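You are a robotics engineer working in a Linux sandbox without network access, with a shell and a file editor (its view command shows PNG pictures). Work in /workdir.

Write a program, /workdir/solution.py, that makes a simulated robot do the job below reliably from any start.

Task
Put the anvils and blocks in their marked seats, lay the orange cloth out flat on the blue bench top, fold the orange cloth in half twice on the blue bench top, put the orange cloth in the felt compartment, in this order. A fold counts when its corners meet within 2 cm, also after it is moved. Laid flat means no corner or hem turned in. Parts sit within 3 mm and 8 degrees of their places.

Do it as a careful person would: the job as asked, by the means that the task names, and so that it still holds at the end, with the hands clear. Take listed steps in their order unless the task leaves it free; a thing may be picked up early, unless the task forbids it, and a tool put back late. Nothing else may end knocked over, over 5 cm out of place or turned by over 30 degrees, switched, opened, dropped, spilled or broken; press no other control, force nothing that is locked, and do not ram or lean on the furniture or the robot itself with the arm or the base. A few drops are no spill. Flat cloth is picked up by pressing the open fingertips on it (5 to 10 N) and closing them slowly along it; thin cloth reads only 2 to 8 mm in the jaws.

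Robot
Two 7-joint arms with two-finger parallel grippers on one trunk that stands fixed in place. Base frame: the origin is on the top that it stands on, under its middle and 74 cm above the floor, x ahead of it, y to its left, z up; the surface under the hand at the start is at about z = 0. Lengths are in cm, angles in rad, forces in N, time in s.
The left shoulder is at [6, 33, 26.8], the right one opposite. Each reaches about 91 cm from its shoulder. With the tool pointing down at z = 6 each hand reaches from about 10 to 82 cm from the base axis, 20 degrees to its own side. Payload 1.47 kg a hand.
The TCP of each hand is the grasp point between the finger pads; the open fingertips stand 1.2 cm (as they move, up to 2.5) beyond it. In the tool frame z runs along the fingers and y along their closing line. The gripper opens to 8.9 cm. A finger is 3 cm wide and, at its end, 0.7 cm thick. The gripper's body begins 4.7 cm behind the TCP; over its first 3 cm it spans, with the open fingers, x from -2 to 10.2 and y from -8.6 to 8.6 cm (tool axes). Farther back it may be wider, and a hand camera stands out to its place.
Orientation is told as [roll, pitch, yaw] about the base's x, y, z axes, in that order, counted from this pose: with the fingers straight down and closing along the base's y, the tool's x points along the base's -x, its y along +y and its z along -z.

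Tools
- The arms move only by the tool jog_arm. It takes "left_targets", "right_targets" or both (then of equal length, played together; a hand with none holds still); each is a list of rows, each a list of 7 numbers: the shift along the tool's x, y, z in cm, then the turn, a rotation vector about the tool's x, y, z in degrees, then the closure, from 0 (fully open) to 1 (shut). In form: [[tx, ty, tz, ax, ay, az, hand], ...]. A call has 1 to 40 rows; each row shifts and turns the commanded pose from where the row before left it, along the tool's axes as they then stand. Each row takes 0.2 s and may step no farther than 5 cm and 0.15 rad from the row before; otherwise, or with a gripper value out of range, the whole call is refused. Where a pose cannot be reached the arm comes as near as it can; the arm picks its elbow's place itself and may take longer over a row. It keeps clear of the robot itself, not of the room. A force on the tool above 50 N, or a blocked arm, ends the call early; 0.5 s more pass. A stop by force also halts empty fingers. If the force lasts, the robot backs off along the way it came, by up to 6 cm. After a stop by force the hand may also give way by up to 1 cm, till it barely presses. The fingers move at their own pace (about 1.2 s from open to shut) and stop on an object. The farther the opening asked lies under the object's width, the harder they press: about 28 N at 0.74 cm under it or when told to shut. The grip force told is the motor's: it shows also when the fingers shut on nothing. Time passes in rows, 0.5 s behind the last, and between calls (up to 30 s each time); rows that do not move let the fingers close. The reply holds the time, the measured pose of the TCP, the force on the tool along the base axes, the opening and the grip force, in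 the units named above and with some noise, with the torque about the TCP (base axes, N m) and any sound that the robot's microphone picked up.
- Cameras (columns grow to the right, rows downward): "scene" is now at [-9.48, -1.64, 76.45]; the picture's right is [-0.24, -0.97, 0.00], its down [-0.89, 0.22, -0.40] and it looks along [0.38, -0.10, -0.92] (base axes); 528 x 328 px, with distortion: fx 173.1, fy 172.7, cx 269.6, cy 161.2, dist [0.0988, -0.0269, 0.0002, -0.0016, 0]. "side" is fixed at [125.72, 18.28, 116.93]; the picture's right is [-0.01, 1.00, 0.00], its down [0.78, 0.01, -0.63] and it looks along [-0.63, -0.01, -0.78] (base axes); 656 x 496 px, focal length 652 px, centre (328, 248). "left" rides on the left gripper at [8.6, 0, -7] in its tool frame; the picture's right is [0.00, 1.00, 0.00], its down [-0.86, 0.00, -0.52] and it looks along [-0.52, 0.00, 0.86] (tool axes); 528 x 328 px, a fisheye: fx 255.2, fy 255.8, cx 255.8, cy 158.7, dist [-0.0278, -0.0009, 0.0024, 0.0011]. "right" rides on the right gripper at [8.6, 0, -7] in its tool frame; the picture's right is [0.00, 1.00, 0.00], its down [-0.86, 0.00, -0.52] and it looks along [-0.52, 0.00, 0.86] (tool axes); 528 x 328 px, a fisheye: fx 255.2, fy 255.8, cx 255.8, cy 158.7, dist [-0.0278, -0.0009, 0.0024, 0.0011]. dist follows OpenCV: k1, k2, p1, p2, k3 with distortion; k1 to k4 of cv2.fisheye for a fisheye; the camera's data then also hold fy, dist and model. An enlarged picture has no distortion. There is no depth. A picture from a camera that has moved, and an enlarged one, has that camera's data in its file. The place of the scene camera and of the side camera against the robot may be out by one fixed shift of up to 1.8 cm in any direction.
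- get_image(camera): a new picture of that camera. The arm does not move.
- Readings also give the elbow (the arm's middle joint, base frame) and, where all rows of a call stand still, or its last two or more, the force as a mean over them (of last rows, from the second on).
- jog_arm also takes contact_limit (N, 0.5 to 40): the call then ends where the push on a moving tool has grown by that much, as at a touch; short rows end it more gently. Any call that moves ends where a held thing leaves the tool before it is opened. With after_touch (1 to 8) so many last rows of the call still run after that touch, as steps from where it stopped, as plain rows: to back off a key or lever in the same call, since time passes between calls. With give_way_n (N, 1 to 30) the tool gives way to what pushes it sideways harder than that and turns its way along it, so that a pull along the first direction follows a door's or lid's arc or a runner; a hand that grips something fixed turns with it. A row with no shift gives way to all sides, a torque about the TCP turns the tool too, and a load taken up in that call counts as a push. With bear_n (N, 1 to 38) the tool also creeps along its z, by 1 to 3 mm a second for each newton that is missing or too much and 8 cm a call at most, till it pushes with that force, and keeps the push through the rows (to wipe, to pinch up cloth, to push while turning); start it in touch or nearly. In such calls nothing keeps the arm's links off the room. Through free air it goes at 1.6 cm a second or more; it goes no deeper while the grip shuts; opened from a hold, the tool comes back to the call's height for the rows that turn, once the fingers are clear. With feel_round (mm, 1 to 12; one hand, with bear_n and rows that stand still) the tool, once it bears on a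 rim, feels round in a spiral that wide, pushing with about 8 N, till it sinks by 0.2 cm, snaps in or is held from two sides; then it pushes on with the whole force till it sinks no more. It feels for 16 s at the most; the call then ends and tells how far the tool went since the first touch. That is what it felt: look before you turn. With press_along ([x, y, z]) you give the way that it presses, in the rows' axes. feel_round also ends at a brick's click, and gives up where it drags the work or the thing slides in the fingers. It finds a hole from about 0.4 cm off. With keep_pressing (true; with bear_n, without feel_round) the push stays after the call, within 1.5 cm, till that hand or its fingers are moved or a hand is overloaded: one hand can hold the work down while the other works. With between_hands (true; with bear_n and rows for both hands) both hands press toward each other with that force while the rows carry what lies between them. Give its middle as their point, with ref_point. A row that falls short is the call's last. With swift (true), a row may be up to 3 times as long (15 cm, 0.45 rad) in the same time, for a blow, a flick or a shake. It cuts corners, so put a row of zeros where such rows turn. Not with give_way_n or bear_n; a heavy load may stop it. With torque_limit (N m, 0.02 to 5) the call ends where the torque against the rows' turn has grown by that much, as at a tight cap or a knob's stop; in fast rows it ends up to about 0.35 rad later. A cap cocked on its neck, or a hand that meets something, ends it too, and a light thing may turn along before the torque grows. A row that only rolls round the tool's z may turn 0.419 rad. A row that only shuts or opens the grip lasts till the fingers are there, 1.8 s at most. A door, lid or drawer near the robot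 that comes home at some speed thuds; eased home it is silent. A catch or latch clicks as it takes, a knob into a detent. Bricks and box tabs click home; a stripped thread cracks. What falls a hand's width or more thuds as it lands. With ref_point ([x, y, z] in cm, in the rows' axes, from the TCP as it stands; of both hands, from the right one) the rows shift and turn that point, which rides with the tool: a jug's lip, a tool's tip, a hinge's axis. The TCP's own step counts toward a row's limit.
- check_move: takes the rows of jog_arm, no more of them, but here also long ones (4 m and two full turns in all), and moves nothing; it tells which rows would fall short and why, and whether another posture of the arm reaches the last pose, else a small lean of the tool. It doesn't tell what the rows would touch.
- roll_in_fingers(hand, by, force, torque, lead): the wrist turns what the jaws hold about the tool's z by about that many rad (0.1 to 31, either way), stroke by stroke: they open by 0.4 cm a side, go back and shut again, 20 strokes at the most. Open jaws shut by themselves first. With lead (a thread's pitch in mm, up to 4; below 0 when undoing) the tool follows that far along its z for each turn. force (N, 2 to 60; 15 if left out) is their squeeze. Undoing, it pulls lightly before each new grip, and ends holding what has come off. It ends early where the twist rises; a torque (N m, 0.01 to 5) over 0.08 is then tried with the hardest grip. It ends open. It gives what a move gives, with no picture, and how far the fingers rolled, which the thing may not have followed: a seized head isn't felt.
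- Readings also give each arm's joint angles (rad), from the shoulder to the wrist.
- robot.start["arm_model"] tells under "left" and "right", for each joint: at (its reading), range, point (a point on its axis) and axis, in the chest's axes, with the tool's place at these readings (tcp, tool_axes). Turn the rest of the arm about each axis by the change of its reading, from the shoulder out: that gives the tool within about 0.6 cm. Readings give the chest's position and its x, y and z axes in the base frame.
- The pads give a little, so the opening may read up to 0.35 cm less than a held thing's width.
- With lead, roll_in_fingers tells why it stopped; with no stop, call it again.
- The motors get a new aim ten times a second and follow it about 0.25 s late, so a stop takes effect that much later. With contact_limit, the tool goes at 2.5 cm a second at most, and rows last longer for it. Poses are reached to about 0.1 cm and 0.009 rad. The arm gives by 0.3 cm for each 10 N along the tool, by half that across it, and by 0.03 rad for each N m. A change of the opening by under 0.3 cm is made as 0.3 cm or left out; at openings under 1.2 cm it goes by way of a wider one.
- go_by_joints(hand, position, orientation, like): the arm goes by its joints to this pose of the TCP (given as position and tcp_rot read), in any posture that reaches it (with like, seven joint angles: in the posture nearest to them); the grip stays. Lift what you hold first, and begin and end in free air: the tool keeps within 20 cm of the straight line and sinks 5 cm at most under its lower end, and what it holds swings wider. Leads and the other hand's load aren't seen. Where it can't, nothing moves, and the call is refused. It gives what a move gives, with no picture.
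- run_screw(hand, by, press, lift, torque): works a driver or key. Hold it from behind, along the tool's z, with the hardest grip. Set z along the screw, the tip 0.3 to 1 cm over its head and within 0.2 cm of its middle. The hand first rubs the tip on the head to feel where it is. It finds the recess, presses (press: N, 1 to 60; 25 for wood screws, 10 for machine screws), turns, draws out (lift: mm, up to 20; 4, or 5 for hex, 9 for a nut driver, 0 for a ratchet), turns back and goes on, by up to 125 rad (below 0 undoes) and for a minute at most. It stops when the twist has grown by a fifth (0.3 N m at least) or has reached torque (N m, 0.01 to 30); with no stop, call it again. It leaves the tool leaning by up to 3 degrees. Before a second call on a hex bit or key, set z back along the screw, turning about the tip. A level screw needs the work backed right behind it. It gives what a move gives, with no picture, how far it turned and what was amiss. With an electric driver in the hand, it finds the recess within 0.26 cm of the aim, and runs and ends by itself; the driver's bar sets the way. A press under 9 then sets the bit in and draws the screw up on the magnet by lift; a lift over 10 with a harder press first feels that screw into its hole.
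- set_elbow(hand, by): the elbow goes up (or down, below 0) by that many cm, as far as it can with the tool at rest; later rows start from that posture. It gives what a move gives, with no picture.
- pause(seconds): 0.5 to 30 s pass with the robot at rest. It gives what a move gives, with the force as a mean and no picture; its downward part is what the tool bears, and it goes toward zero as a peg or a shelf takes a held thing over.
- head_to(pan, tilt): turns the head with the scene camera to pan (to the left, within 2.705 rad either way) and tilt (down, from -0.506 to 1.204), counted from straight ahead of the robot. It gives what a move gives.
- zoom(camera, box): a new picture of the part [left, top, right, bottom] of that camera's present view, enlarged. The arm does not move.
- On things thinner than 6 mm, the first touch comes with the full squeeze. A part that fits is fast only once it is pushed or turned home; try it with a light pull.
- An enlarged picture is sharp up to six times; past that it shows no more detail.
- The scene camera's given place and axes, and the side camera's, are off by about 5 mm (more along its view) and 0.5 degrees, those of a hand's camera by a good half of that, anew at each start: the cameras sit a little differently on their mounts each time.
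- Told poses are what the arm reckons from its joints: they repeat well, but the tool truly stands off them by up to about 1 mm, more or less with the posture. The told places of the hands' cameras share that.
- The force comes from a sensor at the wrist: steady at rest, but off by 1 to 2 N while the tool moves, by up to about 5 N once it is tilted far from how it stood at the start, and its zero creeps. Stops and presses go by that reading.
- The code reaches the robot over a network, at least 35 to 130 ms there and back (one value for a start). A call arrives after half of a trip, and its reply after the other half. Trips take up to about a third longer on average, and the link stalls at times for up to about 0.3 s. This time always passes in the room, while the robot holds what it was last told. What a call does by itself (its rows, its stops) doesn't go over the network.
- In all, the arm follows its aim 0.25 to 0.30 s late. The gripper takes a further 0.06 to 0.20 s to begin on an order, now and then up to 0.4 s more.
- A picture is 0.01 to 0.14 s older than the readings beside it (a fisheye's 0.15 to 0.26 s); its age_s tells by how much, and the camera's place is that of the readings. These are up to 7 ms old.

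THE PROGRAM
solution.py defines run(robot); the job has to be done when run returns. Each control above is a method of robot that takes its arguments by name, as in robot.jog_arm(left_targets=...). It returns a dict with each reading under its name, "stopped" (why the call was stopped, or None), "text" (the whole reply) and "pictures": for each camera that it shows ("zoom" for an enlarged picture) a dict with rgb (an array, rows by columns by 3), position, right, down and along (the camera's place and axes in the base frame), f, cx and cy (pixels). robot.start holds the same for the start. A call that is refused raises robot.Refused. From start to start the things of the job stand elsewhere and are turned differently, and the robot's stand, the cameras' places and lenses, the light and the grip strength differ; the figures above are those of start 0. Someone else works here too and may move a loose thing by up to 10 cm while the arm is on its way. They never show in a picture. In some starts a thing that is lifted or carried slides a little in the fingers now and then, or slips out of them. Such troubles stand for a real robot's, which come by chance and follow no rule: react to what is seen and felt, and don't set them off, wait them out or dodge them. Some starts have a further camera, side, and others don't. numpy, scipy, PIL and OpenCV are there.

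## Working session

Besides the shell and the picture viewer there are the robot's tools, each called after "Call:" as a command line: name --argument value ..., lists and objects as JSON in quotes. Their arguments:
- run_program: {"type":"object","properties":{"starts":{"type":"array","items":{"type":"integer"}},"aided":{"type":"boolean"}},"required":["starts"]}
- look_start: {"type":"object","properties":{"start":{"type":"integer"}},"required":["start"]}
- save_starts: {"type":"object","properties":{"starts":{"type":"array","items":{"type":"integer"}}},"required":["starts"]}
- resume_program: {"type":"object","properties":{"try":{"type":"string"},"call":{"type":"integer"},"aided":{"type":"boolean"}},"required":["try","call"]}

Start 0 reads:
time: 0.0
left_position: [36.88, 27.97, 35.98]
left_tcp_rot: [0.0, 0.0, 0.0]
left_ft_force: [0.0, 0.0, 0.0]
left_wrist_torque: [0.0, 0.0, 0.0]
left_width: 8.88
left_finger_force: 0.0
left_joint angles: [0.794, -0.628, -0.431, 2.159, -0.248, 1.567, -2.702]
left_elbow: [-1.8, 44.1, 53.32]
right_position: [38.39, -7.77, 29.81]
right_tcp_rot: [0.0, 0.0, 0.0]
right_ft_force: [0.0, 0.0, 0.0]
right_wrist_torque: [0.0, 0.0, 0.0]
right_width: 8.88
right_finger_force: 0.1
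right_joint angles: [0.721, -0.232, -0.052, 2.082, -0.012, 1.29, -2.468]
right_elbow: [5.01, -34.31, 56.49]
chest position: [-0.01, -0.01, 26.79]
chest axes: [[1.0, 0.0, 0.0], [0.0, 1.0, 0.0], [0.0, 0.0, 1.0]]
head pan, tilt: [-0.246, 1.162]
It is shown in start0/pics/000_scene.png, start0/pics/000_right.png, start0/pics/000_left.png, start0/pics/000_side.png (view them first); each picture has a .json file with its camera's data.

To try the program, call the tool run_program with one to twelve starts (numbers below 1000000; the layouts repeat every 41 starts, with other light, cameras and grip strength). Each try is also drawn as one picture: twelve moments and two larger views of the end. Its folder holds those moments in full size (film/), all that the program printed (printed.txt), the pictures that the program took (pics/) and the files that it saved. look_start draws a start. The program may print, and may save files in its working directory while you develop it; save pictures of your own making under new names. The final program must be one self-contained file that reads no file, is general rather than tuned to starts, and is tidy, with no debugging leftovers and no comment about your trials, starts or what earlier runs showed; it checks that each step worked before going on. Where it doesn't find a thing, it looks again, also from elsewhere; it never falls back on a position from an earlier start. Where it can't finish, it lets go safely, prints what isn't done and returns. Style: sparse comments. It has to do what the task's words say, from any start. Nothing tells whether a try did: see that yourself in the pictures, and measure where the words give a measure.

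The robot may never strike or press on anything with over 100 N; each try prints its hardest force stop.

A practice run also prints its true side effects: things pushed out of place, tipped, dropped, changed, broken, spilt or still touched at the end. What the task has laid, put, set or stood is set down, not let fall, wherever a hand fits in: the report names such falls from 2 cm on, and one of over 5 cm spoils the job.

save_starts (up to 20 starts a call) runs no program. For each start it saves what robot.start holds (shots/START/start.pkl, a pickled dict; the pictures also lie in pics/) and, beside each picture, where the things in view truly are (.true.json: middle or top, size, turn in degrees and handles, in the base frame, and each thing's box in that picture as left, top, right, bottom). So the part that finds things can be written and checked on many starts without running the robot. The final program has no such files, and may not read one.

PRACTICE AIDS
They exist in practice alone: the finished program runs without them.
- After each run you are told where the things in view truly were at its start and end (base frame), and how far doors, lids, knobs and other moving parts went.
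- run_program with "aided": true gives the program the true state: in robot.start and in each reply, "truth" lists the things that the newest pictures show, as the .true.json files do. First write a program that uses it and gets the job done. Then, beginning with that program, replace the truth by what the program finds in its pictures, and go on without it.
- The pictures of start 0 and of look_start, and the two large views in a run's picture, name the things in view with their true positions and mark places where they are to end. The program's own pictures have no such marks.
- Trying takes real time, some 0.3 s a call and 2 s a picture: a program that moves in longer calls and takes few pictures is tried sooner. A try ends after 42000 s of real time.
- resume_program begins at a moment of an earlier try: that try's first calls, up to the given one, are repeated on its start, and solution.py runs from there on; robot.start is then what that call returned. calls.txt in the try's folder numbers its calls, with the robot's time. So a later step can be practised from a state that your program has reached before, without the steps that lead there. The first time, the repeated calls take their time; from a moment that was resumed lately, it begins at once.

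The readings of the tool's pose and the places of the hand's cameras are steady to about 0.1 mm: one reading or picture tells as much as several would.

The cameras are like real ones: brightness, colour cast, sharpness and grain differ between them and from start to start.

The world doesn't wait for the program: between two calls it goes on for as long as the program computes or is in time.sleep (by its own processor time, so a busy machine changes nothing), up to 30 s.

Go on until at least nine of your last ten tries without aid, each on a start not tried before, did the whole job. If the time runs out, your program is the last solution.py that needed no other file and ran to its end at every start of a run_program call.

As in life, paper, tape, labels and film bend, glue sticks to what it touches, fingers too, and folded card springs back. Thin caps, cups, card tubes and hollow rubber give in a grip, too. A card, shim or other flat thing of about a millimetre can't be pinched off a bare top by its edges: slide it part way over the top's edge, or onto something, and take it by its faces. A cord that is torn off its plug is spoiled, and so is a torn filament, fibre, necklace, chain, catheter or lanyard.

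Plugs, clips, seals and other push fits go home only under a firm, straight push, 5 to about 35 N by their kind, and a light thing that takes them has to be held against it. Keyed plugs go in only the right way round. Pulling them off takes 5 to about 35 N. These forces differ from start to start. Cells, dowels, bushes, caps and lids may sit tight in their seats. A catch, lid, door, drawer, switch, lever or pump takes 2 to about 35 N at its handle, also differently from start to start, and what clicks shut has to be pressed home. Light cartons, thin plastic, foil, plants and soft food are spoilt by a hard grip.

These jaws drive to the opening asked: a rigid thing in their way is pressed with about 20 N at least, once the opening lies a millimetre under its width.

```bash
cd /workdir && ls -laR . | head -50 && cat start0/pics/*.json && nproc && free -g && python3 -c "import cv2, scipy, numpy; print(cv2.__version__, scipy.__version__, numpy.__version__)"
```

```text
.:
total 16
drwxr-xr-x  4 agent agent 4096 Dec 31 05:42 .
drwxr-xr-x 22 root  root  4096 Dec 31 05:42 ..
drwxr-xr-x  2 agent agent 4096 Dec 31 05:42 pics
drwxr-xr-x  3 agent agent 4096 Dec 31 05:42 start0

./pics:
total 8
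drwxr-xr-x 2 agent agent 4096 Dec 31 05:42 .
drwxr-xr-x 4 agent agent 4096 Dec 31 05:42 ..

./start0:
total 12
drwxr-xr-x 3 agent agent 4096 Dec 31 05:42 .
drwxr-xr-x 4 agent agent 4096 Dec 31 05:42 ..
drwxr-xr-x 2 agent agent 4096 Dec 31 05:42 pics

./start0/pics:
total 1228
drwxr-xr-x 2 agent agent   4096 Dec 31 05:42 .
drwxr-xr-x 3 agent agent   4096 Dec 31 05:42 ..
-rw-r--r-- 1 agent agent    270 Jan  1  1970 000_left.json
-rw-r--r-- 1 agent agent 250610 Jan  1  1970 000_left.png
-rw-r--r-- 1 agent agent    270 Jan  1  1970 000_right.json
-rw-r--r-- 1 agent agent 229442 Jan  1  1970 000_right.png
-rw-r--r-- 1 agent agent    273 Jan  1  1970 000_scene.json
-rw-r--r-- 1 agent agent 252481 Jan  1  1970 000_scene.png
-rw-r--r-- 1 agent agent    194 Jan  1  1970 000_side.json
-rw-r--r-- 1 agent agent 487945 Jan  1  1970 000_side.png
{"position": [28.18, 28.05, 43.02], "right": [0.0017, 1.0, -0.0008], "down": [0.8562, -0.001, 0.5166], "along": [0.5166, -0.0016, -0.8562], "f": 255.2, "cx": 255.8, "cy": 158.7, "fy": 255.8, "dist": [-0.0278, -0.0009, 0.0024, 0.0011], "model": "fisheye", "age_s": 0.246}{"position": [29.79, -7.73, 36.64], "right": [0.0013, 1.0, -0.001], "down": [0.8559, -0.0006, 0.5172], "along": [0.5172, -0.0015, -0.8559], "f": 255.2, "cx": 255.8, "cy": 158.7, "fy": 255.8, "dist": [-0.0278, -0.0009, 0.0024, 0.0011], "model": "fisheye", "age_s": 0.232}{"position": [-9.48, -1.64, 76.45], "right": [-0.244, -0.9698, 0.0], "down": [-0.8903, 0.224, -0.3964], "along": [0.3844, -0.0967, -0.9181], "f": 173.1, "cx": 269.6, "cy": 161.2, "fy": 172.7, "dist": [0.0988, -0.0269, 0.0002, -0.0016, 0], "model": "radial", "age_s": 0.047}{"position": [125.72, 18.28, 116.93], "right": [-0.0086, 1.0, 0.0], "down": [0.7764, 0.0067, -0.6302], "along": [-0.6302, -0.0054, -0.7764], "f":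 651.6, "cx": 328.0, "cy": 248.0, "age_s": 0.026}2
               total        used        free      shared  buff/cache   available
Mem:               3           0           3           0           0           3
Swap:              0           0           0
4.12.0 1.16.1 2.3.5
```

View /workdir/start0/pics/000_scene.png

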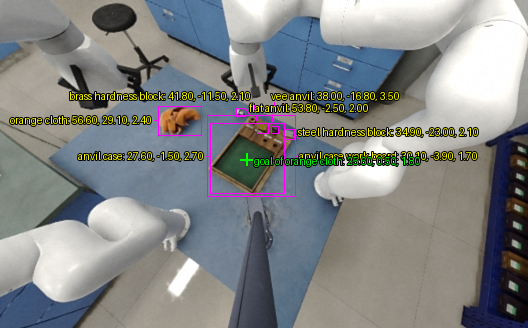

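View /workdir/start0/pics/000_side.png

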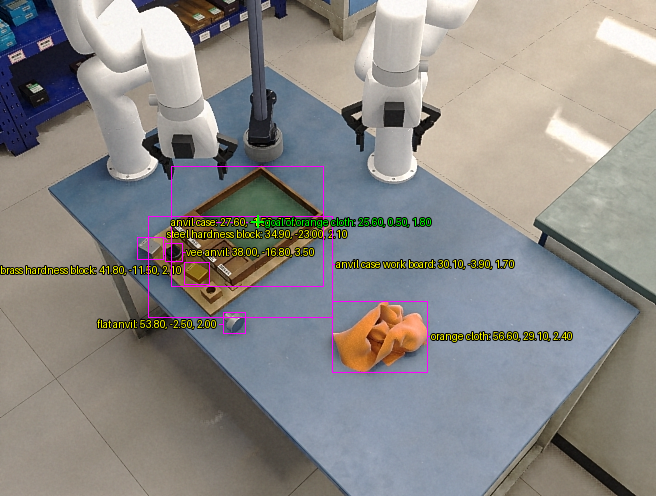

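View /workdir/start0/pics/000_right.png

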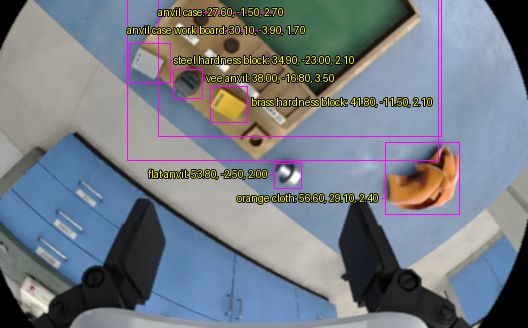

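View /workdir/start0/pics/000_left.png

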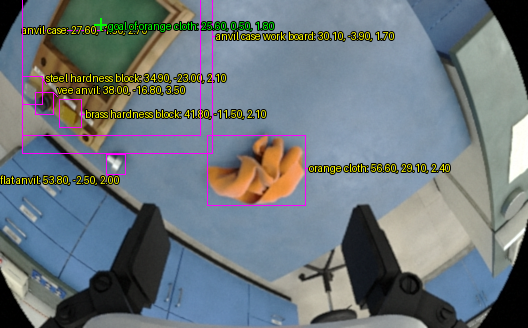

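Call:
save_starts --starts '[0,1,2,3,4,5,6,7,8,9,10,11,12,13,14,15,16,17,18,19]'

```text
shots/0: start.pkl, pics/000_scene.true.json, pics/000_right.true.json, pics/000_left.true.json, pics/000_side.true.json
shots/1: start.pkl, pics/000_scene.true.json, pics/000_right.true.json, pics/000_left.true.json, pics/000_side.true.json
shots/2: start.pkl, pics/000_scene.true.json, pics/000_right.true.json, pics/000_left.true.json, pics/000_side.true.json
shots/3: start.pkl, pics/000_scene.true.json, pics/000_right.true.json, pics/000_left.true.json, pics/000_side.true.json
shots/4: start.pkl, pics/000_scene.true.json, pics/000_right.true.json, pics/000_left.true.json, pics/000_side.true.json
shots/5: start.pkl, pics/000_scene.true.json, pics/000_right.true.json, pics/000_left.true.json, pics/000_side.true.json
shots/6: start.pkl, pics/000_scene.true.json, pics/000_right.true.json, pics/000_left.true.json, pics/000_side.true.json
shots/7: start.pkl, pics/000_scene.true.json, pics/000_right.true.json, pics/000_left.true.json, pics/000_side.true.json
shots/8: start.pkl, pics/000_scene.true.json, pics/000_right.true.json, pics/000_left.true.json, pics/000_side.true.json
shots/9: start.pkl, pics/000_scene.true.json, pics/000_right.true.json, pics/000_left.true.json, pics/000_side.true.json
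shots/10: start.pkl, pics/000_scene.true.json, pics/000_right.true.json, pics/000_left.true.json, pics/000_side.true.json
shots/11: start.pkl, pics/000_scene.true.json, pics/000_right.true.json, pics/000_left.true.json, pics/000_side.true.json
shots/12: start.pkl, pics/000_scene.true.json, pics/000_right.true.json, pics/000_left.true.json, pics/000_side.true.json
shots/13: start.pkl, pics/000_scene.true.json, pics/000_right.true.json, pics/000_left.true.json, pics/000_side.true.json
shots/14: start.pkl, pics/000_scene.true.json, pics/000_right.true.json, pics/000_left.true.json, pics/000_side.true.json
shots/15: start.pkl, pics/000_scene.true.json, pics/000_right.true.json, pics/000_left.true.json, pics/000_side.true.json
shots/16: start.pkl, pics/000_scene.true.json, pics/000_right.true.json, pics/000_left.true.json, pics/000_side.true.json
shots/17: start.pkl, pics/000_scene.true.json, pics/000_right.true.json, pics/000_left.true.json, pics/000_side.true.json
shots/18: start.pkl, pics/000_scene.true.json, pics/000_right.true.json, pics/000_left.true.json, pics/000_side.true.json
shots/19: start.pkl, pics/000_scene.true.json, pics/000_right.true.json, pics/000_left.true.json, pics/000_side.true.json
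```

Call:
look_start --start 1

```text
time: 0.0
left_position: [38.69, 25.4, 28.24]
left_tcp_rot: [0.0, 0.002, 0.002]
left_ft_force: [0.0, 0.0, 0.0]
left_wrist_torque: [0.0, 0.0, 0.0]
left_width: 8.87
left_finger_force: 0.1
left_joint angles: [0.848, -0.565, -0.497, 2.335, -0.265, 1.326, -2.655]
left_elbow: [0.09, 43.51, 54.0]
right_position: [38.43, -7.91, 34.04]
right_tcp_rot: [0.0, -0.002, -0.002]
right_ft_force: [0.0, 0.0, 0.0]
right_wrist_torque: [0.0, 0.0, 0.0]
right_width: 8.87
right_finger_force: 0.0
right_joint angles: [0.777, -0.236, -0.101, 1.963, -0.026, 1.41, -2.459]
right_elbow: [5.1, -34.6, 56.5]
chest position: [0.0, 0.01, 26.81]
chest axes: [[1.0, 0.0, 0.0], [0.0, 1.0, 0.0], [0.0, 0.0, 1.0]]
head pan, tilt: [-0.208, 1.197]
pictures: runs/002_start1/pics/000_scene.png, runs/002_start1/pics/000_right.png, runs/002_start1/pics/000_left.png, runs/002_start1/pics/000_side.png
```

Call:
save_starts --starts '[20,21,22,23,24,25,26,27,28,29]'

```text
shots/20: start.pkl, pics/000_scene.true.json, pics/000_right.true.json, pics/000_left.true.json, pics/000_side.true.json
shots/21: start.pkl, pics/000_scene.true.json, pics/000_right.true.json, pics/000_left.true.json, pics/000_side.true.json
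shots/22: start.pkl, pics/000_scene.true.json, pics/000_right.true.json, pics/000_left.true.json, pics/000_side.true.json
shots/23: start.pkl, pics/000_scene.true.json, pics/000_right.true.json, pics/000_left.true.json, pics/000_side.true.json
shots/24: start.pkl, pics/000_scene.true.json, pics/000_right.true.json, pics/000_left.true.json, pics/000_side.true.json
shots/25: start.pkl, pics/000_scene.true.json, pics/000_right.true.json, pics/000_left.true.json, pics/000_side.true.json
shots/26: start.pkl, pics/000_scene.true.json, pics/000_right.true.json, pics/000_left.true.json, pics/000_side.true.json
shots/27: start.pkl, pics/000_scene.true.json, pics/000_right.true.json, pics/000_left.true.json, pics/000_side.true.json
shots/28: start.pkl, pics/000_scene.true.json, pics/000_right.true.json, pics/000_left.true.json, pics/000_side.true.json
shots/29: start.pkl, pics/000_scene.true.json, pics/000_right.true.json, pics/000_left.true.json, pics/000_side.true.json
```

```bash
cd /workdir && cat shots/0/pics/000_side.true.json; echo; cat shots/1/pics/000_right.true.json; echo; ls shots/0/pics; python3 -c "
import pickle
d=pickle.load(open('shots/0/start.pkl','rb'))
for k,v in d.items():
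    if k!='pictures': print(k, repr(v))
for k,v in d['pictures'].items(): print(k, {a:(b if a!='rgb' else (b.shape,b.dtype)) for a,b in v.items()})
"
```

```text
{"time_s": 0.0, "things": [{"name": "flat anvil", "centre": [53.8, -2.5, 2.0], "size": [4.0, 4.0, 3.5], "yaw": 141.0, "tilt": 90, "foot_top_z": [-0.4, 4.3], "box": [223, 312, 245, 333]}, {"name": "vee anvil", "centre": [38.0, -16.8, 3.5], "size": [3.4, 3.4, 4.2], "yaw": 45.0, "tilt": 0, "foot_top_z": [1.4, 5.6], "box": [165, 243, 182, 261]}, {"name": "steel hardness block", "centre": [34.9, -23.0, 2.1], "size": [3.2, 4.4, 1.8], "yaw": -33.0, "tilt": 0, "foot_top_z": [1.2, 3.0], "box": [137, 237, 163, 259]}, {"name": "brass hardness block", "centre": [41.8, -11.5, 2.1], "size": [3.2, 4.4, 1.8], "yaw": -35.0, "tilt": 0, "foot_top_z": [1.2, 3.0], "box": [184, 262, 209, 284]}, {"name": "orange cloth", "centre": [56.6, 29.1, 2.4], "corners": [[55.8, 18.1, 0.5], [64.6, 25.0, 0.7], [57.9, 37.5, 0.1], [48.1, 29.9, 1.1]], "top_z": 6.4, "own_corners": [[48.1, 29.9, 1.1], [57.9, 37.5, 0.1], [52.5, 35.5, 2.9], [57.1, 18.5, 0.1]], "lies_open": 0.2, "box": [332, 301, 427, 372]}, {"name": "blue bench top", "top": [31.8, 15.6, 0.0], "size": [120.0, 71.0], "yaw": 45.0}, {"name": "felt compartment", "top": [25.6, 0.5, 1.8], "size": [20.4, 20.0], "yaw": 45.0}, {"name": "anvil case", "centre": [27.6, -1.5, 2.7], "size": [22.0, 27.2, 3.0], "yaw": 45.0, "tilt": 0, "foot_top_z": [1.2, 4.2], "box": [171, 166, 323, 286]}, {"name": "anvil case work board", "centre": [30.1, -3.9, 1.7], "size": [26.0, 36.0, 3.4], "yaw": 45.0, "tilt": 0, "foot_top_z": [0.0, 3.4], "box": [148, 216, 332, 317]}]}
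{"time_s": 0.0, "things": [{"name": "flat anvil", "centre": [51.9, -5.8, 1.8], "size": [4.0, 4.0, 3.5], "yaw": 123.0, "tilt": 0, "foot_top_z": [0.0, 3.5], "box": [256, 143, 279, 167]}, {"name": "vee anvil", "centre": [38.0, -16.8, 3.5], "size": [3.4, 3.4, 4.2], "yaw": 45.0, "tilt": 0, "foot_top_z": [1.4, 5.6], "box": [181, 65, 207, 91]}, {"name": "steel hardness block", "centre": [33.4, -21.4, 2.1], "size": [3.2, 4.4, 1.8], "yaw": 45.0, "tilt": 0, "foot_top_z": [1.2, 3.0], "box": [149, 30, 186, 68]}, {"name": "brass hardness block", "centre": [42.6, -12.2, 2.1], "size": [3.2, 4.4, 1.8], "yaw": 45.0, "tilt": 0, "foot_top_z": [1.2, 3.0], "box": [211, 84, 244, 119]}, {"name": "orange cloth", "centre": [65.5, 20.8, 2.2], "corners": [[64.6, 9.4, 1.0], [73.9, 14.6, 1.6], [66.4, 29.0, 0.1], [56.7, 23.3, 2.4]], "top_z": 6.4, "own_corners": [[56.7, 23.3, 2.4], [66.4, 29.0, 0.1], [60.2, 26.6, 2.8], [64.7, 12.2, 0.1]], "lies_open": 0.22, "box": [334, 172, 414, 233]}, {"name": "blue bench top", "top": [31.8, 15.6, 0.0], "size": [120.0, 71.0], "yaw": 45.0}, {"name": "felt compartment", "top": [25.6, 0.5, 1.8], "size": [20.4, 20.0], "yaw": 45.0}, {"name": "anvil case", "centre": [27.6, -1.5, 2.7], "size": [22.0, 27.2, 3.0], "yaw": 45.0, "tilt": 0, "foot_top_z": [1.2, 4.2], "box": [169, -95, 426, 126]}, {"name": "anvil case work board", "centre": [30.1, -3.9, 1.7], "size": [26.0, 36.0, 3.4], "yaw": 45.0, "tilt": 0, "foot_top_z": [0.0, 3.4], "box": [137, -94, 425, 150]}]}
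000_left.json
000_left.png
000_left.true.json
000_right.json
000_right.png
000_right.true.json
000_scene.json
000_scene.png
000_scene.true.json
000_side.json
000_side.png
000_side.true.json
stopped None
text 'time: 0.0\nleft_position: [36.88, 27.97, 35.98]\nleft_tcp_rot: [0.0, 0.0, 0.0]\nleft_ft_force: [0.0, 0.0, 0.0]\nleft_wrist_torque: [0.0, 0.0, 0.0]\nleft_width: 8.88\nleft_finger_force: 0.0\nleft_joint angles: [0.794, -0.628, -0.431, 2.159, -0.248, 1.567, -2.702]\nleft_elbow: [-1.8, 44.1, 53.32]\nright_position: [38.39, -7.77, 29.81]\nright_tcp_rot: [0.0, 0.0, 0.0]\nright_ft_force: [0.0, 0.0, 0.0]\nright_wrist_torque: [0.0, 0.0, 0.0]\nright_width: 8.88\nright_finger_force: 0.1\nright_joint angles: [0.721, -0.232, -0.052, 2.082, -0.012, 1.29, -2.468]\nright_elbow: [5.01, -34.31, 56.49]\nchest position: [-0.01, -0.01, 26.79]\nchest axes: [[1.0, 0.0, 0.0], [0.0, 1.0, 0.0], [0.0, 0.0, 1.0]]\nhead pan, tilt: [-0.246, 1.162]'
time 0.0
left_position [36.88, 27.97, 35.98]
left_tcp_rot [0.0, 0.0, 0.0]
left_ft_force [0.0, 0.0, 0.0]
left_wrist_torque [0.0, 0.0, 0.0]
left_width 8.88
left_finger_force 0.0
left_joint angles [0.794, -0.628, -0.431, 2.159, -0.248, 1.567, -2.702]
left_elbow [-1.8, 44.1, 53.32]
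right_position [38.39, -7.77, 29.81]
right_tcp_rot [0.0, 0.0, 0.0]
right_ft_force [0.0, 0.0, 0.0]
right_wrist_torque [0.0, 0.0, 0.0]
right_width 8.88
right_finger_force 0.1
right_joint angles [0.721, -0.232, -0.052, 2.082, -0.012, 1.29, -2.468]
right_elbow [5.01, -34.31, 56.49]
chest position [-0.01, -0.01, 26.79]
chest axes [[1.0, 0.0, 0.0], [0.0, 1.0, 0.0], [0.0, 0.0, 1.0]]
head pan, tilt [-0.246, 1.162]
arm_model {'left': {'at': [0.79378, -0.62849, -0.43022, 2.15932, -0.24714, 1.56643, -2.70264], 'range': [[-3.05433, 3.05433], [-2.02458, 2.05949], [-3.05433, 3.05433], [-0.05236, 3.15905], [-3.05433, 3.05433], [-1.65806, 3.10669], [-3.05433, 3.05433]], 'point': [[6.0, 33.0, 0.0], [6.0, 33.0, 0.0], [-6.08, 45.28, 23.71], [-1.81, 44.06, 26.51], [30.03, 31.2, 33.87], [30.03, 31.2, 33.87], [36.9, 27.96, 24.16]], 'axis': [[0.0, 0.0, -1.0], [0.713, 0.7012, 0.0], [0.4122, -0.4192, -0.809], [0.4115, 0.8778, -0.2452], [-0.905, 0.4255, 0.0046], [0.4255, 0.905, -0.0006], [0.0005, 0.0004, 1.0]], 'slides': [False, False, False, False, False, False, False], 'tcp': [36.89, 27.95, 9.18], 'tool_axes': [[-1.0, 0.0005, 0.0005], [0.0005, 1.0, -0.0004], [-0.0005, -0.0004, -1.0]]}, 'right': {'at': [0.72012, -0.23126, -0.05219, 2.08218, -0.01257, 1.29067, -2.46842], 'range': [[-3.05433, 3.05433], [-2.02458, 2.05949], [-3.05433, 3.05433], [-0.05236, 3.15905], [-3.05433, 3.05433], [-1.65806, 3.10669], [-3.05433, 3.05433]], 'point': [[6.0, -33.0, 0.0], [6.0, -33.0, 0.0], [0.95, -37.43, 28.52], [4.97, -34.27, 29.73], [32.45, -12.5, 27.69], [32.45, -12.5, 27.69], [38.39, -7.77, 17.99]], 'axis': [[0.0, 0.0, 1.0], [-0.6595, 0.7517, 0.0], [-0.1723, -0.1512, 0.9734], [-0.6204, 0.7842, 0.012], [0.7515, 0.5988, -0.2768], [-0.6232, 0.7821, -0.0002], [-0.0001, -0.0003, -1.0]], 'slides': [False, False, False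, False, False, False, False], 'tcp': [38.39, -7.77, 3.01], 'tool_axes': [[-1.0, 0.0003, 0.0001], [0.0003, 1.0, -0.0003], [-0.0001, -0.0003, -1.0]]}}
scene {'position': array([-9.48, -1.64, 76.45]), 'right': array([-0.244 , -0.9698,  0.    ]), 'down': array([-0.8903,  0.224 , -0.3964]), 'along': array([ 0.3844, -0.0967, -0.9181]), 'f': 173.1, 'cx': 269.6, 'cy': 161.2, 'fy': 172.7, 'dist': array([ 0.0988, -0.0269,  0.0002, -0.0016,  0.    ]), 'model': 'radial', 'age_s': 0.047, 'rgb': ((328, 528, 3), dtype('uint8'))}
right {'position': array([29.79, -7.73, 36.64]), 'right': array([ 0.0013,  1.    , -0.001 ]), 'down': array([ 8.559e-01, -6.000e-04,  5.172e-01]), 'along': array([ 0.5172, -0.0015, -0.8559]), 'f': 255.2, 'cx': 255.8, 'cy': 158.7, 'fy': 255.8, 'dist': array([-0.0278, -0.0009,  0.0024,  0.0011]), 'model': 'fisheye', 'age_s': 0.232, 'rgb': ((328, 528, 3), dtype('uint8'))}
left {'position': array([28.18, 28.05, 43.02]), 'right': array([ 1.7e-03,  1.0e+00, -8.0e-04]), 'down': array([ 0.8562, -0.001 ,  0.5166]), 'along': array([ 0.5166, -0.0016, -0.8562]), 'f': 255.2, 'cx': 255.8, 'cy': 158.7, 'fy': 255.8, 'dist': array([-0.0278, -0.0009,  0.0024,  0.0011]), 'model': 'fisheye', 'age_s': 0.246, 'rgb': ((328, 528, 3), dtype('uint8'))}
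side {'position': array([125.72,  18.28, 116.93]), 'right': array([-0.0086,  1.    ,  0.    ]), 'down': array([ 0.7764,  0.0067, -0.6302]), 'along': array([-0.6302, -0.0054, -0.7764]), 'f': 651.6, 'cx': 328.0, 'cy': 248.0, 'age_s': 0.026, 'rgb': ((496, 656, 3), dtype('uint8'))}
```

```bash
cd /workdir && cat > truths.py <<'E'
import json,glob,pickle
def truth(s):
    T={}
    for f in glob.glob(f'/workdir/shots/{s}/pics/*.true.json'):
        for t in json.load(open(f))['things']: T[t['name']]=t
    return T
if __name__=='__main__':
  for s in range(30):
    T=truth(s)
    d=pickle.load(open(f'shots/{s}/start.pkl','rb'))
    print('==',s,list(d['pictures']),d['left_position'],d['right_position'],d['head pan, tilt'])
    for n,t in T.items():
        print('   ',n,{k:v for k,v in t.items() if k not in('name','box','corners')})
E
python3 truths.py | cut -c1-230 | head -130
```

```text
== 0 ['scene', 'right', 'left', 'side'] [36.88, 27.97, 35.98] [38.39, -7.77, 29.81] [-0.246, 1.162]
    flat anvil {'centre': [53.8, -2.5, 2.0], 'size': [4.0, 4.0, 3.5], 'yaw': 141.0, 'tilt': 90, 'foot_top_z': [-0.4, 4.3]}
    vee anvil {'centre': [38.0, -16.8, 3.5], 'size': [3.4, 3.4, 4.2], 'yaw': 45.0, 'tilt': 0, 'foot_top_z': [1.4, 5.6]}
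    steel hardness block {'centre': [34.9, -23.0, 2.1], 'size': [3.2, 4.4, 1.8], 'yaw': -33.0, 'tilt': 0, 'foot_top_z': [1.2, 3.0]}
    brass hardness block {'centre': [41.8, -11.5, 2.1], 'size': [3.2, 4.4, 1.8], 'yaw': -35.0, 'tilt': 0, 'foot_top_z': [1.2, 3.0]}
    orange cloth {'centre': [56.6, 29.1, 2.4], 'top_z': 6.4, 'own_corners': [[48.1, 29.9, 1.1], [57.9, 37.5, 0.1], [52.5, 35.5, 2.9], [57.1, 18.5, 0.1]], 'lies_open': 0.2}
    blue bench top {'top': [31.8, 15.6, 0.0], 'size': [120.0, 71.0], 'yaw': 45.0}
    felt compartment {'top': [25.6, 0.5, 1.8], 'size': [20.4, 20.0], 'yaw': 45.0}
    anvil case {'centre': [27.6, -1.5, 2.7], 'size': [22.0, 27.2, 3.0], 'yaw': 45.0, 'tilt': 0, 'foot_top_z': [1.2, 4.2]}
    anvil case work board {'centre': [30.1, -3.9, 1.7], 'size': [26.0, 36.0, 3.4], 'yaw': 45.0, 'tilt': 0, 'foot_top_z': [0.0, 3.4]}
== 1 ['scene', 'right', 'left', 'side'] [38.69, 25.4, 28.24] [38.43, -7.91, 34.04] [-0.208, 1.197]
    flat anvil {'centre': [51.9, -5.8, 1.8], 'size': [4.0, 4.0, 3.5], 'yaw': 123.0, 'tilt': 0, 'foot_top_z': [0.0, 3.5]}
    vee anvil {'centre': [38.0, -16.8, 3.5], 'size': [3.4, 3.4, 4.2], 'yaw': 45.0, 'tilt': 0, 'foot_top_z': [1.4, 5.6]}
    steel hardness block {'centre': [33.4, -21.4, 2.1], 'size': [3.2, 4.4, 1.8], 'yaw': 45.0, 'tilt': 0, 'foot_top_z': [1.2, 3.0]}
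    brass hardness block {'centre': [42.6, -12.2, 2.1], 'size': [3.2, 4.4, 1.8], 'yaw': 45.0, 'tilt': 0, 'foot_top_z': [1.2, 3.0]}
    orange cloth {'centre': [65.5, 20.8, 2.2], 'top_z': 6.4, 'own_corners': [[56.7, 23.3, 2.4], [66.4, 29.0, 0.1], [60.2, 26.6, 2.8], [64.7, 12.2, 0.1]], 'lies_open': 0.22}
    blue bench top {'top': [31.8, 15.6, 0.0], 'size': [120.0, 71.0], 'yaw': 45.0}
    felt compartment {'top': [25.6, 0.5, 1.8], 'size': [20.4, 20.0], 'yaw': 45.0}
    anvil case {'centre': [27.6, -1.5, 2.7], 'size': [22.0, 27.2, 3.0], 'yaw': 45.0, 'tilt': 0, 'foot_top_z': [1.2, 4.2]}
    anvil case work board {'centre': [30.1, -3.9, 1.7], 'size': [26.0, 36.0, 3.4], 'yaw': 45.0, 'tilt': 0, 'foot_top_z': [0.0, 3.4]}
== 2 ['scene', 'right', 'left', 'side'] [41.9, 19.66, 29.86] [38.19, -8.63, 30.09] [-0.356, 1.169]
    flat anvil {'centre': [49.2, -8.4, 1.8], 'size': [4.0, 4.0, 3.5], 'yaw': -87.0, 'tilt': 180, 'foot_top_z': [0.0, 3.5]}
    vee anvil {'centre': [30.9, -23.8, 3.5], 'size': [3.4, 3.4, 4.2], 'yaw': 45.0, 'tilt': 0, 'foot_top_z': [1.4, 5.6]}
    steel hardness block {'centre': [28.4, -30.8, 2.1], 'size': [3.2, 4.4, 1.8], 'yaw': -127.0, 'tilt': 0, 'foot_top_z': [1.2, 3.0]}
    brass hardness block {'centre': [41.1, -19.8, 1.8], 'size': [3.2, 4.4, 1.8], 'yaw': -82.0, 'tilt': 21, 'foot_top_z': [0.0, 3.5]}
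    orange cloth {'centre': [58.9, 12.7, 2.1], 'top_z': 5.6, 'own_corners': [[51.1, 11.6, 1.5], [59.9, 20.9, 0.1], [53.7, 17.1, 3.9], [57.7, 2.0, 0.1]], 'lies_open': 0.23}
    blue bench top {'top': [24.7, 8.5, 0.0], 'size': [120.0, 71.0], 'yaw': 45.0}
    felt compartment {'top': [18.6, -6.5, 1.8], 'size': [20.4, 20.0], 'yaw': 45.0}
    anvil case {'centre': [20.6, -8.6, 2.7], 'size': [22.0, 27.2, 3.0], 'yaw': 45.0, 'tilt': 0, 'foot_top_z': [1.2, 4.2]}
    anvil case work board {'centre': [23.0, -11.0, 1.7], 'size': [26.0, 36.0, 3.4], 'yaw': 45.0, 'tilt': 0, 'foot_top_z': [0.0, 3.4]}
== 3 ['scene', 'right', 'left', 'side'] [44.33, 29.85, 25.53] [39.03, -2.98, 33.6] [-0.271, 1.21]
    flat anvil {'centre': [47.2, -7.6, 3.2], 'size': [4.0, 4.0, 3.5], 'yaw': 45.0, 'tilt': 0, 'foot_top_z': [1.4, 4.9]}
    vee anvil {'centre': [39.2, -14.1, 3.4], 'size': [3.4, 3.4, 4.2], 'yaw': 114.0, 'tilt': 6, 'foot_top_z': [1.0, 5.7]}
    steel hardness block {'centre': [32.4, -26.0, 1.8], 'size': [3.2, 4.4, 1.8], 'yaw': -83.0, 'tilt': 21, 'foot_top_z': [0.0, 3.6]}
    brass hardness block {'centre': [46.1, -15.9, 1.5], 'size': [3.2, 4.4, 1.8], 'yaw': 129.0, 'tilt': 24, 'foot_top_z': [0.0, 2.9]}
    orange cloth {'centre': [57.9, 18.9, 2.3], 'top_z': 6.2, 'own_corners': [[50.8, 20.7, 1.8], [59.0, 27.8, 0.1], [56.1, 25.2, 0.2], [58.7, 9.3, 0.1]], 'lies_open': 0.22}
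    blue bench top {'top': [31.8, 15.6, 0.0], 'size': [120.0, 71.0], 'yaw': 45.0}
    felt compartment {'top': [25.6, 0.5, 1.8], 'size': [20.4, 20.0], 'yaw': 45.0}
    anvil case {'centre': [27.6, -1.5, 2.7], 'size': [22.0, 27.2, 3.0], 'yaw': 45.0, 'tilt': 0, 'foot_top_z': [1.2, 4.2]}
    anvil case work board {'centre': [30.0, -3.9, 1.7], 'size': [26.0, 36.0, 3.4], 'yaw': 45.0, 'tilt': 0, 'foot_top_z': [0.0, 3.4]}
== 4 ['scene', 'right', 'left', 'side'] [35.02, 30.23, 35.05] [54.76, -5.97, 26.92] [-0.143, 1.218]
    flat anvil {'centre': [50.9, -7.6, 3.0], 'size': [4.0, 4.0, 3.5], 'yaw': -77.0, 'tilt': 5, 'foot_top_z': [1.1, 5.0]}
    vee anvil {'centre': [44.5, -19.8, 1.6], 'size': [3.4, 3.4, 4.2], 'yaw': -113.0, 'tilt': 69, 'foot_top_z': [-1.0, 4.2]}
    steel hardness block {'centre': [33.4, -21.4, 2.1], 'size': [3.2, 4.4, 1.8], 'yaw': 45.0, 'tilt': 0, 'foot_top_z': [1.2, 3.0]}
    brass hardness block {'centre': [42.6, -12.2, 2.1], 'size': [3.2, 4.4, 1.8], 'yaw': 45.0, 'tilt': 0, 'foot_top_z': [1.2, 3.0]}
    orange cloth {'centre': [56.9, 26.0, 2.1], 'top_z': 6.2, 'own_corners': [[48.4, 23.3, 2.2], [57.3, 35.3, 0.1], [56.0, 30.0, 5.5], [56.2, 16.0, 0.1]], 'lies_open': 0.27}
    blue bench top {'top': [31.8, 15.6, 0.0], 'size': [120.0, 71.0], 'yaw': 45.0}
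    felt compartment {'top': [25.6, 0.5, 1.8], 'size': [20.4, 20.0], 'yaw': 45.0}
    anvil case {'centre': [27.6, -1.5, 2.7], 'size': [22.0, 27.2, 3.0], 'yaw': 45.0, 'tilt': 0, 'foot_top_z': [1.2, 4.2]}
    anvil case work board {'centre': [30.1, -3.9, 1.7], 'size': [26.0, 36.0, 3.4], 'yaw': 45.0, 'tilt': 0, 'foot_top_z': [0.0, 3.4]}
== 5 ['scene', 'right', 'left', 'side'] [42.1, 31.96, 29.05] [38.58, -6.52, 28.04] [-0.208, 1.192]
    flat anvil {'centre': [47.2, -7.6, 3.2], 'size': [4.0, 4.0, 3.5], 'yaw': 45.0, 'tilt': 0, 'foot_top_z': [1.4, 4.9]}
    vee anvil {'centre': [40.1, -18.7, 3.4], 'size': [3.4, 3.4, 4.2], 'yaw': -152.0, 'tilt': 6, 'foot_top_z': [1.0, 5.7]}
    steel hardness block {'centre': [31.9, -23.0, 2.1], 'size': [3.2, 4.4, 1.8], 'yaw': -180.0, 'tilt': 0, 'foot_top_z': [1.2, 3.0]}
    brass hardness block {'centre': [44.9, -14.2, 2.1], 'size': [3.2, 4.4, 1.8], 'yaw': 3.0, 'tilt': 0, 'foot_top_z': [1.2, 3.0]}
    orange cloth {'centre': [59.3, 20.1, 2.1], 'top_z': 5.8, 'own_corners': [[52.5, 24.6, 1.6], [64.7, 26.7, 0.1], [60.0, 28.7, 1.7], [55.9, 11.0, 0.1]], 'lies_open': 0.23}
    blue bench top {'top': [31.8, 15.6, 0.0], 'size': [120.0, 71.0], 'yaw': 45.0}
    felt compartment {'top': [25.6, 0.5, 1.8], 'size': [20.4, 20.0], 'yaw': 45.0}
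    anvil case {'centre': [27.6, -1.5, 2.7], 'size': [22.0, 27.2, 3.0], 'yaw': 45.0, 'tilt': 0, 'foot_top_z': [1.2, 4.2]}
    anvil case work board {'centre': [30.1, -3.9, 1.7], 'size': [26.0, 36.0, 3.4], 'yaw': 45.0, 'tilt': 0, 'foot_top_z': [0.0, 3.4]}
== 6 ['scene', 'right', 'left', 'side'] [32.9, 21.21, 36.14] [38.44, -7.47, 30.39] [-0.182, 1.208]
    flat anvil {'centre': [48.7, -9.9, 3.0], 'size': [4.0, 4.0, 3.5], 'yaw': 65.0, 'tilt': 6, 'foot_top_z': [1.0, 5.0]}
    vee anvil {'centre': [38.0, -16.8, 3.5], 'size': [3.4, 3.4, 4.2], 'yaw': 45.0, 'tilt': 0, 'foot_top_z': [1.4, 5.6]}
    steel hardness block {'centre': [33.4, -21.4, 2.1], 'size': [3.2, 4.4, 1.8], 'yaw': 45.0, 'tilt': 0, 'foot_top_z': [1.2, 3.0]}
    brass hardness block {'centre': [42.6, -12.2, 2.1], 'size': [3.2, 4.4, 1.8], 'yaw': 45.0, 'tilt': 0, 'foot_top_z': [1.2, 3.0]}
    orange cloth {'centre': [61.1, 23.1, 2.3], 'top_z': 6.1, 'own_corners': [[53.0, 24.2, 3.0], [61.9, 31.8, 2.1], [61.1, 28.2, 5.4], [57.2, 14.4, 0.1]], 'lies_open': 0.22}
    blue bench top {'top': [31.8, 15.6, 0.0], 'size': [120.0, 71.0], 'yaw': 45.0}
    felt compartment {'top': [25.6, 0.5, 1.8], 'size': [20.4, 20.0], 'yaw': 45.0}
    anvil case {'centre': [27.6, -1.5, 2.7], 'size': [22.0, 27.2, 3.0], 'yaw': 45.0, 'tilt': 0, 'foot_top_z': [1.2, 4.2]}
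    anvil case work board {'centre': [30.0, -3.9, 1.7], 'size': [26.0, 36.0, 3.4], 'yaw': 45.0, 'tilt': 0, 'foot_top_z': [0.0, 3.4]}
== 7 ['scene', 'right', 'left', 'side'] [42.08, 32.98, 25.82] [38.48, -7.3, 33.41] [-0.22, 1.196]
    flat anvil {'centre': [51.6, -9.6, 1.8], 'size': [4.0, 4.0, 3.5], 'yaw': 12.0, 'tilt': 0, 'foot_top_z': [0.0, 3.5]}
    vee anvil {'centre': [39.2, -20.1, 3.4], 'size': [3.4, 3.4, 4.2], 'yaw': -50.0, 'tilt': 18, 'foot_top_z': [0.9, 6.0]}
    steel hardness block {'centre': [33.4, -21.4, 2.1], 'size': [3.2, 4.4, 1.8], 'yaw': 45.0, 'tilt': 0, 'foot_top_z': [1.2, 3.0]}
    brass hardness block {'centre': [44.7, -12.7, 2.1], 'size': [3.2, 4.4, 1.8], 'yaw': -130.0, 'tilt': 0, 'foot_top_z': [1.2, 3.0]}
    orange cloth {'centre': [65.9, 21.5, 2.2], 'top_z': 6.5, 'own_corners': [[58.5, 21.8, 0.7], [69.7, 29.6, 2.3], [66.0, 25.4, 5.8], [64.1, 7.4, 0.1]], 'lies_open': 0.26}
    blue bench top {'top': [31.8, 15.6, 0.0], 'size': [120.0, 71.0], 'yaw': 45.0}
    felt compartment {'top': [25.6, 0.5, 1.8], 'size': [20.4, 20.0], 'yaw': 45.0}
    anvil case {'centre': [27.6, -1.5, 2.7], 'size': [22.0, 27.2, 3.0], 'yaw': 45.0, 'tilt': 0, 'foot_top_z': [1.2, 4.2]}
    anvil case work board {'centre': [30.0, -3.9, 1.7], 'size': [26.0, 36.0, 3.4], 'yaw': 45.0, 'tilt': 0, 'foot_top_z': [0.0, 3.4]}
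== 8 ['scene', 'right', 'left', 'side'] [38.79, 25.26, 30.41] [38.96, -3.92, 28.06] [-0.18, 1.208]
    flat anvil {'centre': [50.6, -8.1, 3.0], 'size': [4.0, 4.0, 3.5], 'yaw': 69.0, 'tilt': 6, 'foot_top_z': [1.0, 5.0]}
    vee anvil {'centre': [38.0, -16.8, 3.5], 'size': [3.4, 3.4, 4.2], 'yaw': 45.0, 'tilt': 0, 'foot_top_z': [1.4, 5.6]}
    steel hardness block {'centre': [30.5, -24.4, 1.7], 'size': [3.2, 4.4, 1.8], 'yaw': -112.0, 'tilt': 22, 'foot_top_z': [0.0, 3.4]}
    brass hardness block {'centre': [43.6, -14.5, 2.1], 'size': [3.2, 4.4, 1.8], 'yaw': -137.0, 'tilt': 0, 'foot_top_z': [1.2, 3.0]}
    orange cloth {'centre': [56.1, 30.2, 2.4], 'top_z': 6.1, 'own_corners': [[49.0, 32.2, 2.2], [59.1, 38.1, 0.1], [52.4, 35.8, 4.3], [55.2, 21.1, 0.1]], 'lies_open': 0.23}
    blue bench top {'top': [31.8, 15.6, 0.0], 'size': [120.0, 71.0], 'yaw': 45.0}
    felt compartment {'top': [25.6, 0.5, 1.8], 'size': [20.4, 20.0], 'yaw': 45.0}
    anvil case {'centre': [27.6, -1.5, 2.7], 'size': [22.0, 27.2, 3.0], 'yaw': 45.0, 'tilt': 0, 'foot_top_z': [1.2, 4.2]}
    anvil case work board {'centre': [30.1, -3.9, 1.7], 'size': [26.0, 36.0, 3.4], 'yaw': 45.0, 'tilt': 0, 'foot_top_z': [0.0, 3.4]}
== 9 ['scene', 'right', 'left', 'side'] [47.72, 39.82, 27.68] [38.32, -7.97, 33.11] [-0.265, 1.222]
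    flat anvil {'centre': [47.2, -7.6, 3.2], 'size': [4.0, 4.0, 3.5], 'yaw': 45.0, 'tilt': 0, 'foot_top_z': [1.4, 4.9]}
    vee anvil {'centre': [42.9, -19.4, 1.6], 'size': [3.4, 3.4, 4.2], 'yaw': -46.0, 'tilt': 69, 'foot_top_z': [-0.8, 3.9]}
    steel hardness block {'centre': [33.2, -25.2, 2.1], 'size': [3.2, 4.4, 1.8], 'yaw': -26.0, 'tilt': 0, 'foot_top_z': [1.2, 3.0]}
    brass hardness block {'centre': [42.6, -12.2, 2.1], 'size': [3.2, 4.4, 1.8], 'yaw': 45.0, 'tilt': 0, 'foot_top_z': [1.2, 3.0]}
    orange cloth {'centre': [55.4, 29.2, 2.2], 'top_z': 5.8, 'own_corners': [[46.9, 30.1, 2.0], [58.6, 36.9, 0.1], [52.4, 35.7, 3.9], [54.2, 19.8, 0.1]], 'lies_open': 0.22}
    blue bench top {'top': [31.8, 15.6, 0.0], 'size': [120.0, 71.0], 'yaw': 45.0}
    felt compartment {'top': [25.6, 0.5, 1.8], 'size': [20.4, 20.0], 'yaw': 45.0}
    anvil case {'centre': [27.6, -1.5, 2.7], 'size': [22.0, 27.2, 3.0], 'yaw': 45.0, 'tilt': 0, 'foot_top_z': [1.2, 4.2]}
    anvil case work board {'centre': [30.1, -3.9, 1.7], 'size': [26.0, 36.0, 3.4], 'yaw': 45.0, 'tilt': 0, 'foot_top_z': [0.0, 3.4]}
== 10 ['scene', 'right', 'left', 'side'] [37.06, 27.6, 36.19] [37.86, -9.97, 35.76] [-0.223, 1.204]
    flat anvil {'centre': [47.2, -7.6, 3.2], 'size': [4.0, 4.0, 3.5], 'yaw': 45.0, 'tilt': 0, 'foot_top_z': [1.4, 4.9]}
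    vee anvil {'centre': [40.6, -18.2, 3.4], 'size': [3.4, 3.4, 4.2], 'yaw': 143.0, 'tilt': 6, 'foot_top_z': [1.1, 5.7]}
    steel hardness block {'centre': [32.0, -26.2, 1.5], 'size': [3.2, 4.4, 1.8], 'yaw': 47.0, 'tilt': 27, 'foot_top_z': [0.0, 3.1]}
    brass hardness block {'centre': [45.4, -15.4, 1.8], 'size': [3.2, 4.4, 1.8], 'yaw': 29.0, 'tilt': 22, 'foot_top_z': [0.0, 3.6]}
    orange cloth {'centre': [55.9, 24.8, 2.2], 'top_z': 6.0, 'own_corners': [[47.8, 23.5, 0.1], [57.9, 31.6, 0.1], [52.6, 31.5, 2.1], [54.5, 14.3, 0.1]], 'lies_open': 0.21}
    blue bench top {'top': [31.8, 15.6, 0.0], 'size': [120.0, 71.0], 'yaw': 45.0}
    felt compartment {'top': [25.6, 0.5, 1.8], 'size': [20.4, 20.0], 'yaw': 45.0}
    anvil case {'centre': [27.6, -1.5, 2.7], 'size': [22.0, 27.2, 3.0], 'yaw': 45.0, 'tilt': 0, 'foot_top_z': [1.2, 4.2]}
    anvil case work board {'centre': [30.1, -3.9, 1.7], 'size': [26.0, 36.0, 3.4], 'yaw': 45.0, 'tilt': 0, 'foot_top_z': [0.0, 3.4]}
== 11 ['scene', 'right', 'left', 'side'] [39.15, 24.65, 32.8] [39.05, -3.5, 29.23] [-0.309, 1.227]
    flat anvil {'centre': [47.2, -7.6, 3.2], 'size': [4.0, 4.0, 3.5], 'yaw': 45.0, 'tilt': 0, 'foot_top_z': [1.4, 4.9]}
    vee anvil {'centre': [25.0, -19.0, 2.1], 'size': [3.4, 3.4, 4.2], 'yaw': 46.0, 'tilt': 0, 'foot_top_z': [0.0, 4.2]}
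    steel hardness block {'centre': [34.1, -26.8, 1.6], 'size': [3.2, 4.4, 1.8], 'yaw': -56.0, 'tilt': 30, 'foot_top_z': [0.0, 3.2]}
    brass hardness block {'centre': [42.6, -12.2, 2.1], 'size': [3.2, 4.4, 1.8], 'yaw': 45.0, 'tilt': 0, 'foot_top_z': [1.2, 3.0]}
    orange cloth {'centre': [55.3, 19.8, 2.1], 'top_z': 6.2, 'own_corners': [[47.7, 21.7, 3.1], [60.5, 26.1, 0.1], [53.1, 27.3, 4.0], [47.5, 13.1, 0.1]], 'lies_open': 0.21}
    blue bench top {'top': [31.8, 15.6, 0.0], 'size': [120.0, 71.0], 'yaw': 45.0}
    felt compartment {'top': [25.6, 0.5, 1.8], 'size': [20.4, 20.0], 'yaw': 45.0}
    anvil case {'centre': [27.6, -1.5, 2.7], 'size': [22.0, 27.2, 3.0], 'yaw': 45.0, 'tilt': 0, 'foot_top_z': [1.2, 4.2]}
    anvil case work board {'centre': [30.1, -3.9, 1.7], 'size': [26.0, 36.0, 3.4], 'yaw': 45.0, 'tilt': 0, 'foot_top_z': [0.0, 3.4]}
== 12 ['scene', 'right', 'left', 'side'] [39.75, 23.72, 29.55] [45.17, -10.12, 26.76] [-0.295, 1.171]
    flat anvil {'centre': [28.5, -27.4, 3.0], 'size': [4.0, 4.0, 3.5], 'yaw': -52.0, 'tilt': 0, 'foot_top_z': [1.2, 4.7]}
    vee anvil {'centre': [34.4, -20.3, 3.5], 'size': [3.4, 3.4, 4.2], 'yaw': 45.0, 'tilt': 0, 'foot_top_z': [1.4, 5.6]}
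    steel hardness block {'centre': [21.4, -23.5, 1.5], 'size': [3.2, 4.4, 1.8], 'yaw': 54.0, 'tilt': 24, 'foot_top_z': [0.0, 2.9]}
    brass hardness block {'centre': [39.0, -15.7, 2.1], 'size': [3.2, 4.4, 1.8], 'yaw': 45.0, 'tilt': 0, 'foot_top_z': [1.2, 3.0]}
    orange cloth {'centre': [53.1, 18.0, 2.2], 'top_z': 5.9, 'own_corners': [[44.2, 19.4, 1.6], [53.3, 24.5, 2.2], [49.7, 24.7, 4.2], [51.7, 8.6, 0.1]], 'lies_open': 0.23}
    blue bench top {'top': [28.3, 12.0, 0.0], 'size': [120.0, 71.0], 'yaw': 45.0}
    felt compartment {'top': [22.1, -3.0, 1.8], 'size': [20.4, 20.0], 'yaw': 45.0}
    anvil case {'centre': [24.1, -5.0, 2.7], 'size': [22.0, 27.2, 3.0], 'yaw': 45.0, 'tilt': 0, 'foot_top_z': [1.2, 4.2]}
    anvil case work board {'centre': [26.5, -7.4, 1.7], 'size': [26.0, 36.0, 3.4], 'yaw': 45.0, 'tilt': 0, 'foot_top_z': [0.0, 3.4]}Traceback (most recent call last):
  File "/workdir/truths.py", line 13, in <module>
    print('   ',n,{k:v for k,v in t.items() if k not in('name','box','corners')})
    ~~~~~^^^^^^^^^^^^^^^^^^^^^^^^^^^^^^^^^^^^^^^^^^^^^^^^^^^^^^^^^^^^^^^^^^^^^^^^
BrokenPipeError: [Errno 32] Broken pipe
```

```bash
cd /workdir && python3 -c "
import cv2,numpy as np
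ims=[cv2.imread(f'shots/{s}/pics/000_side.png') for s in range(30)]
print([i.shape for i in ims][:3])
for k in range(2):
  sub=[cv2.putText(cv2.resize(ims[s],(492,372),interpolation=cv2.INTER_AREA),str(s),(5,30),0,1,(0,0,255),2) for s in range(k*12,k*12+12)]
  cv2.imwrite(f'pics/side{k}.png',np.vstack([np.hstack(sub[i*4:i*4+4]) for i in range(3)]))
"
```

```text
[(496, 656, 3), (496, 656, 3), (496, 656, 3)]
```

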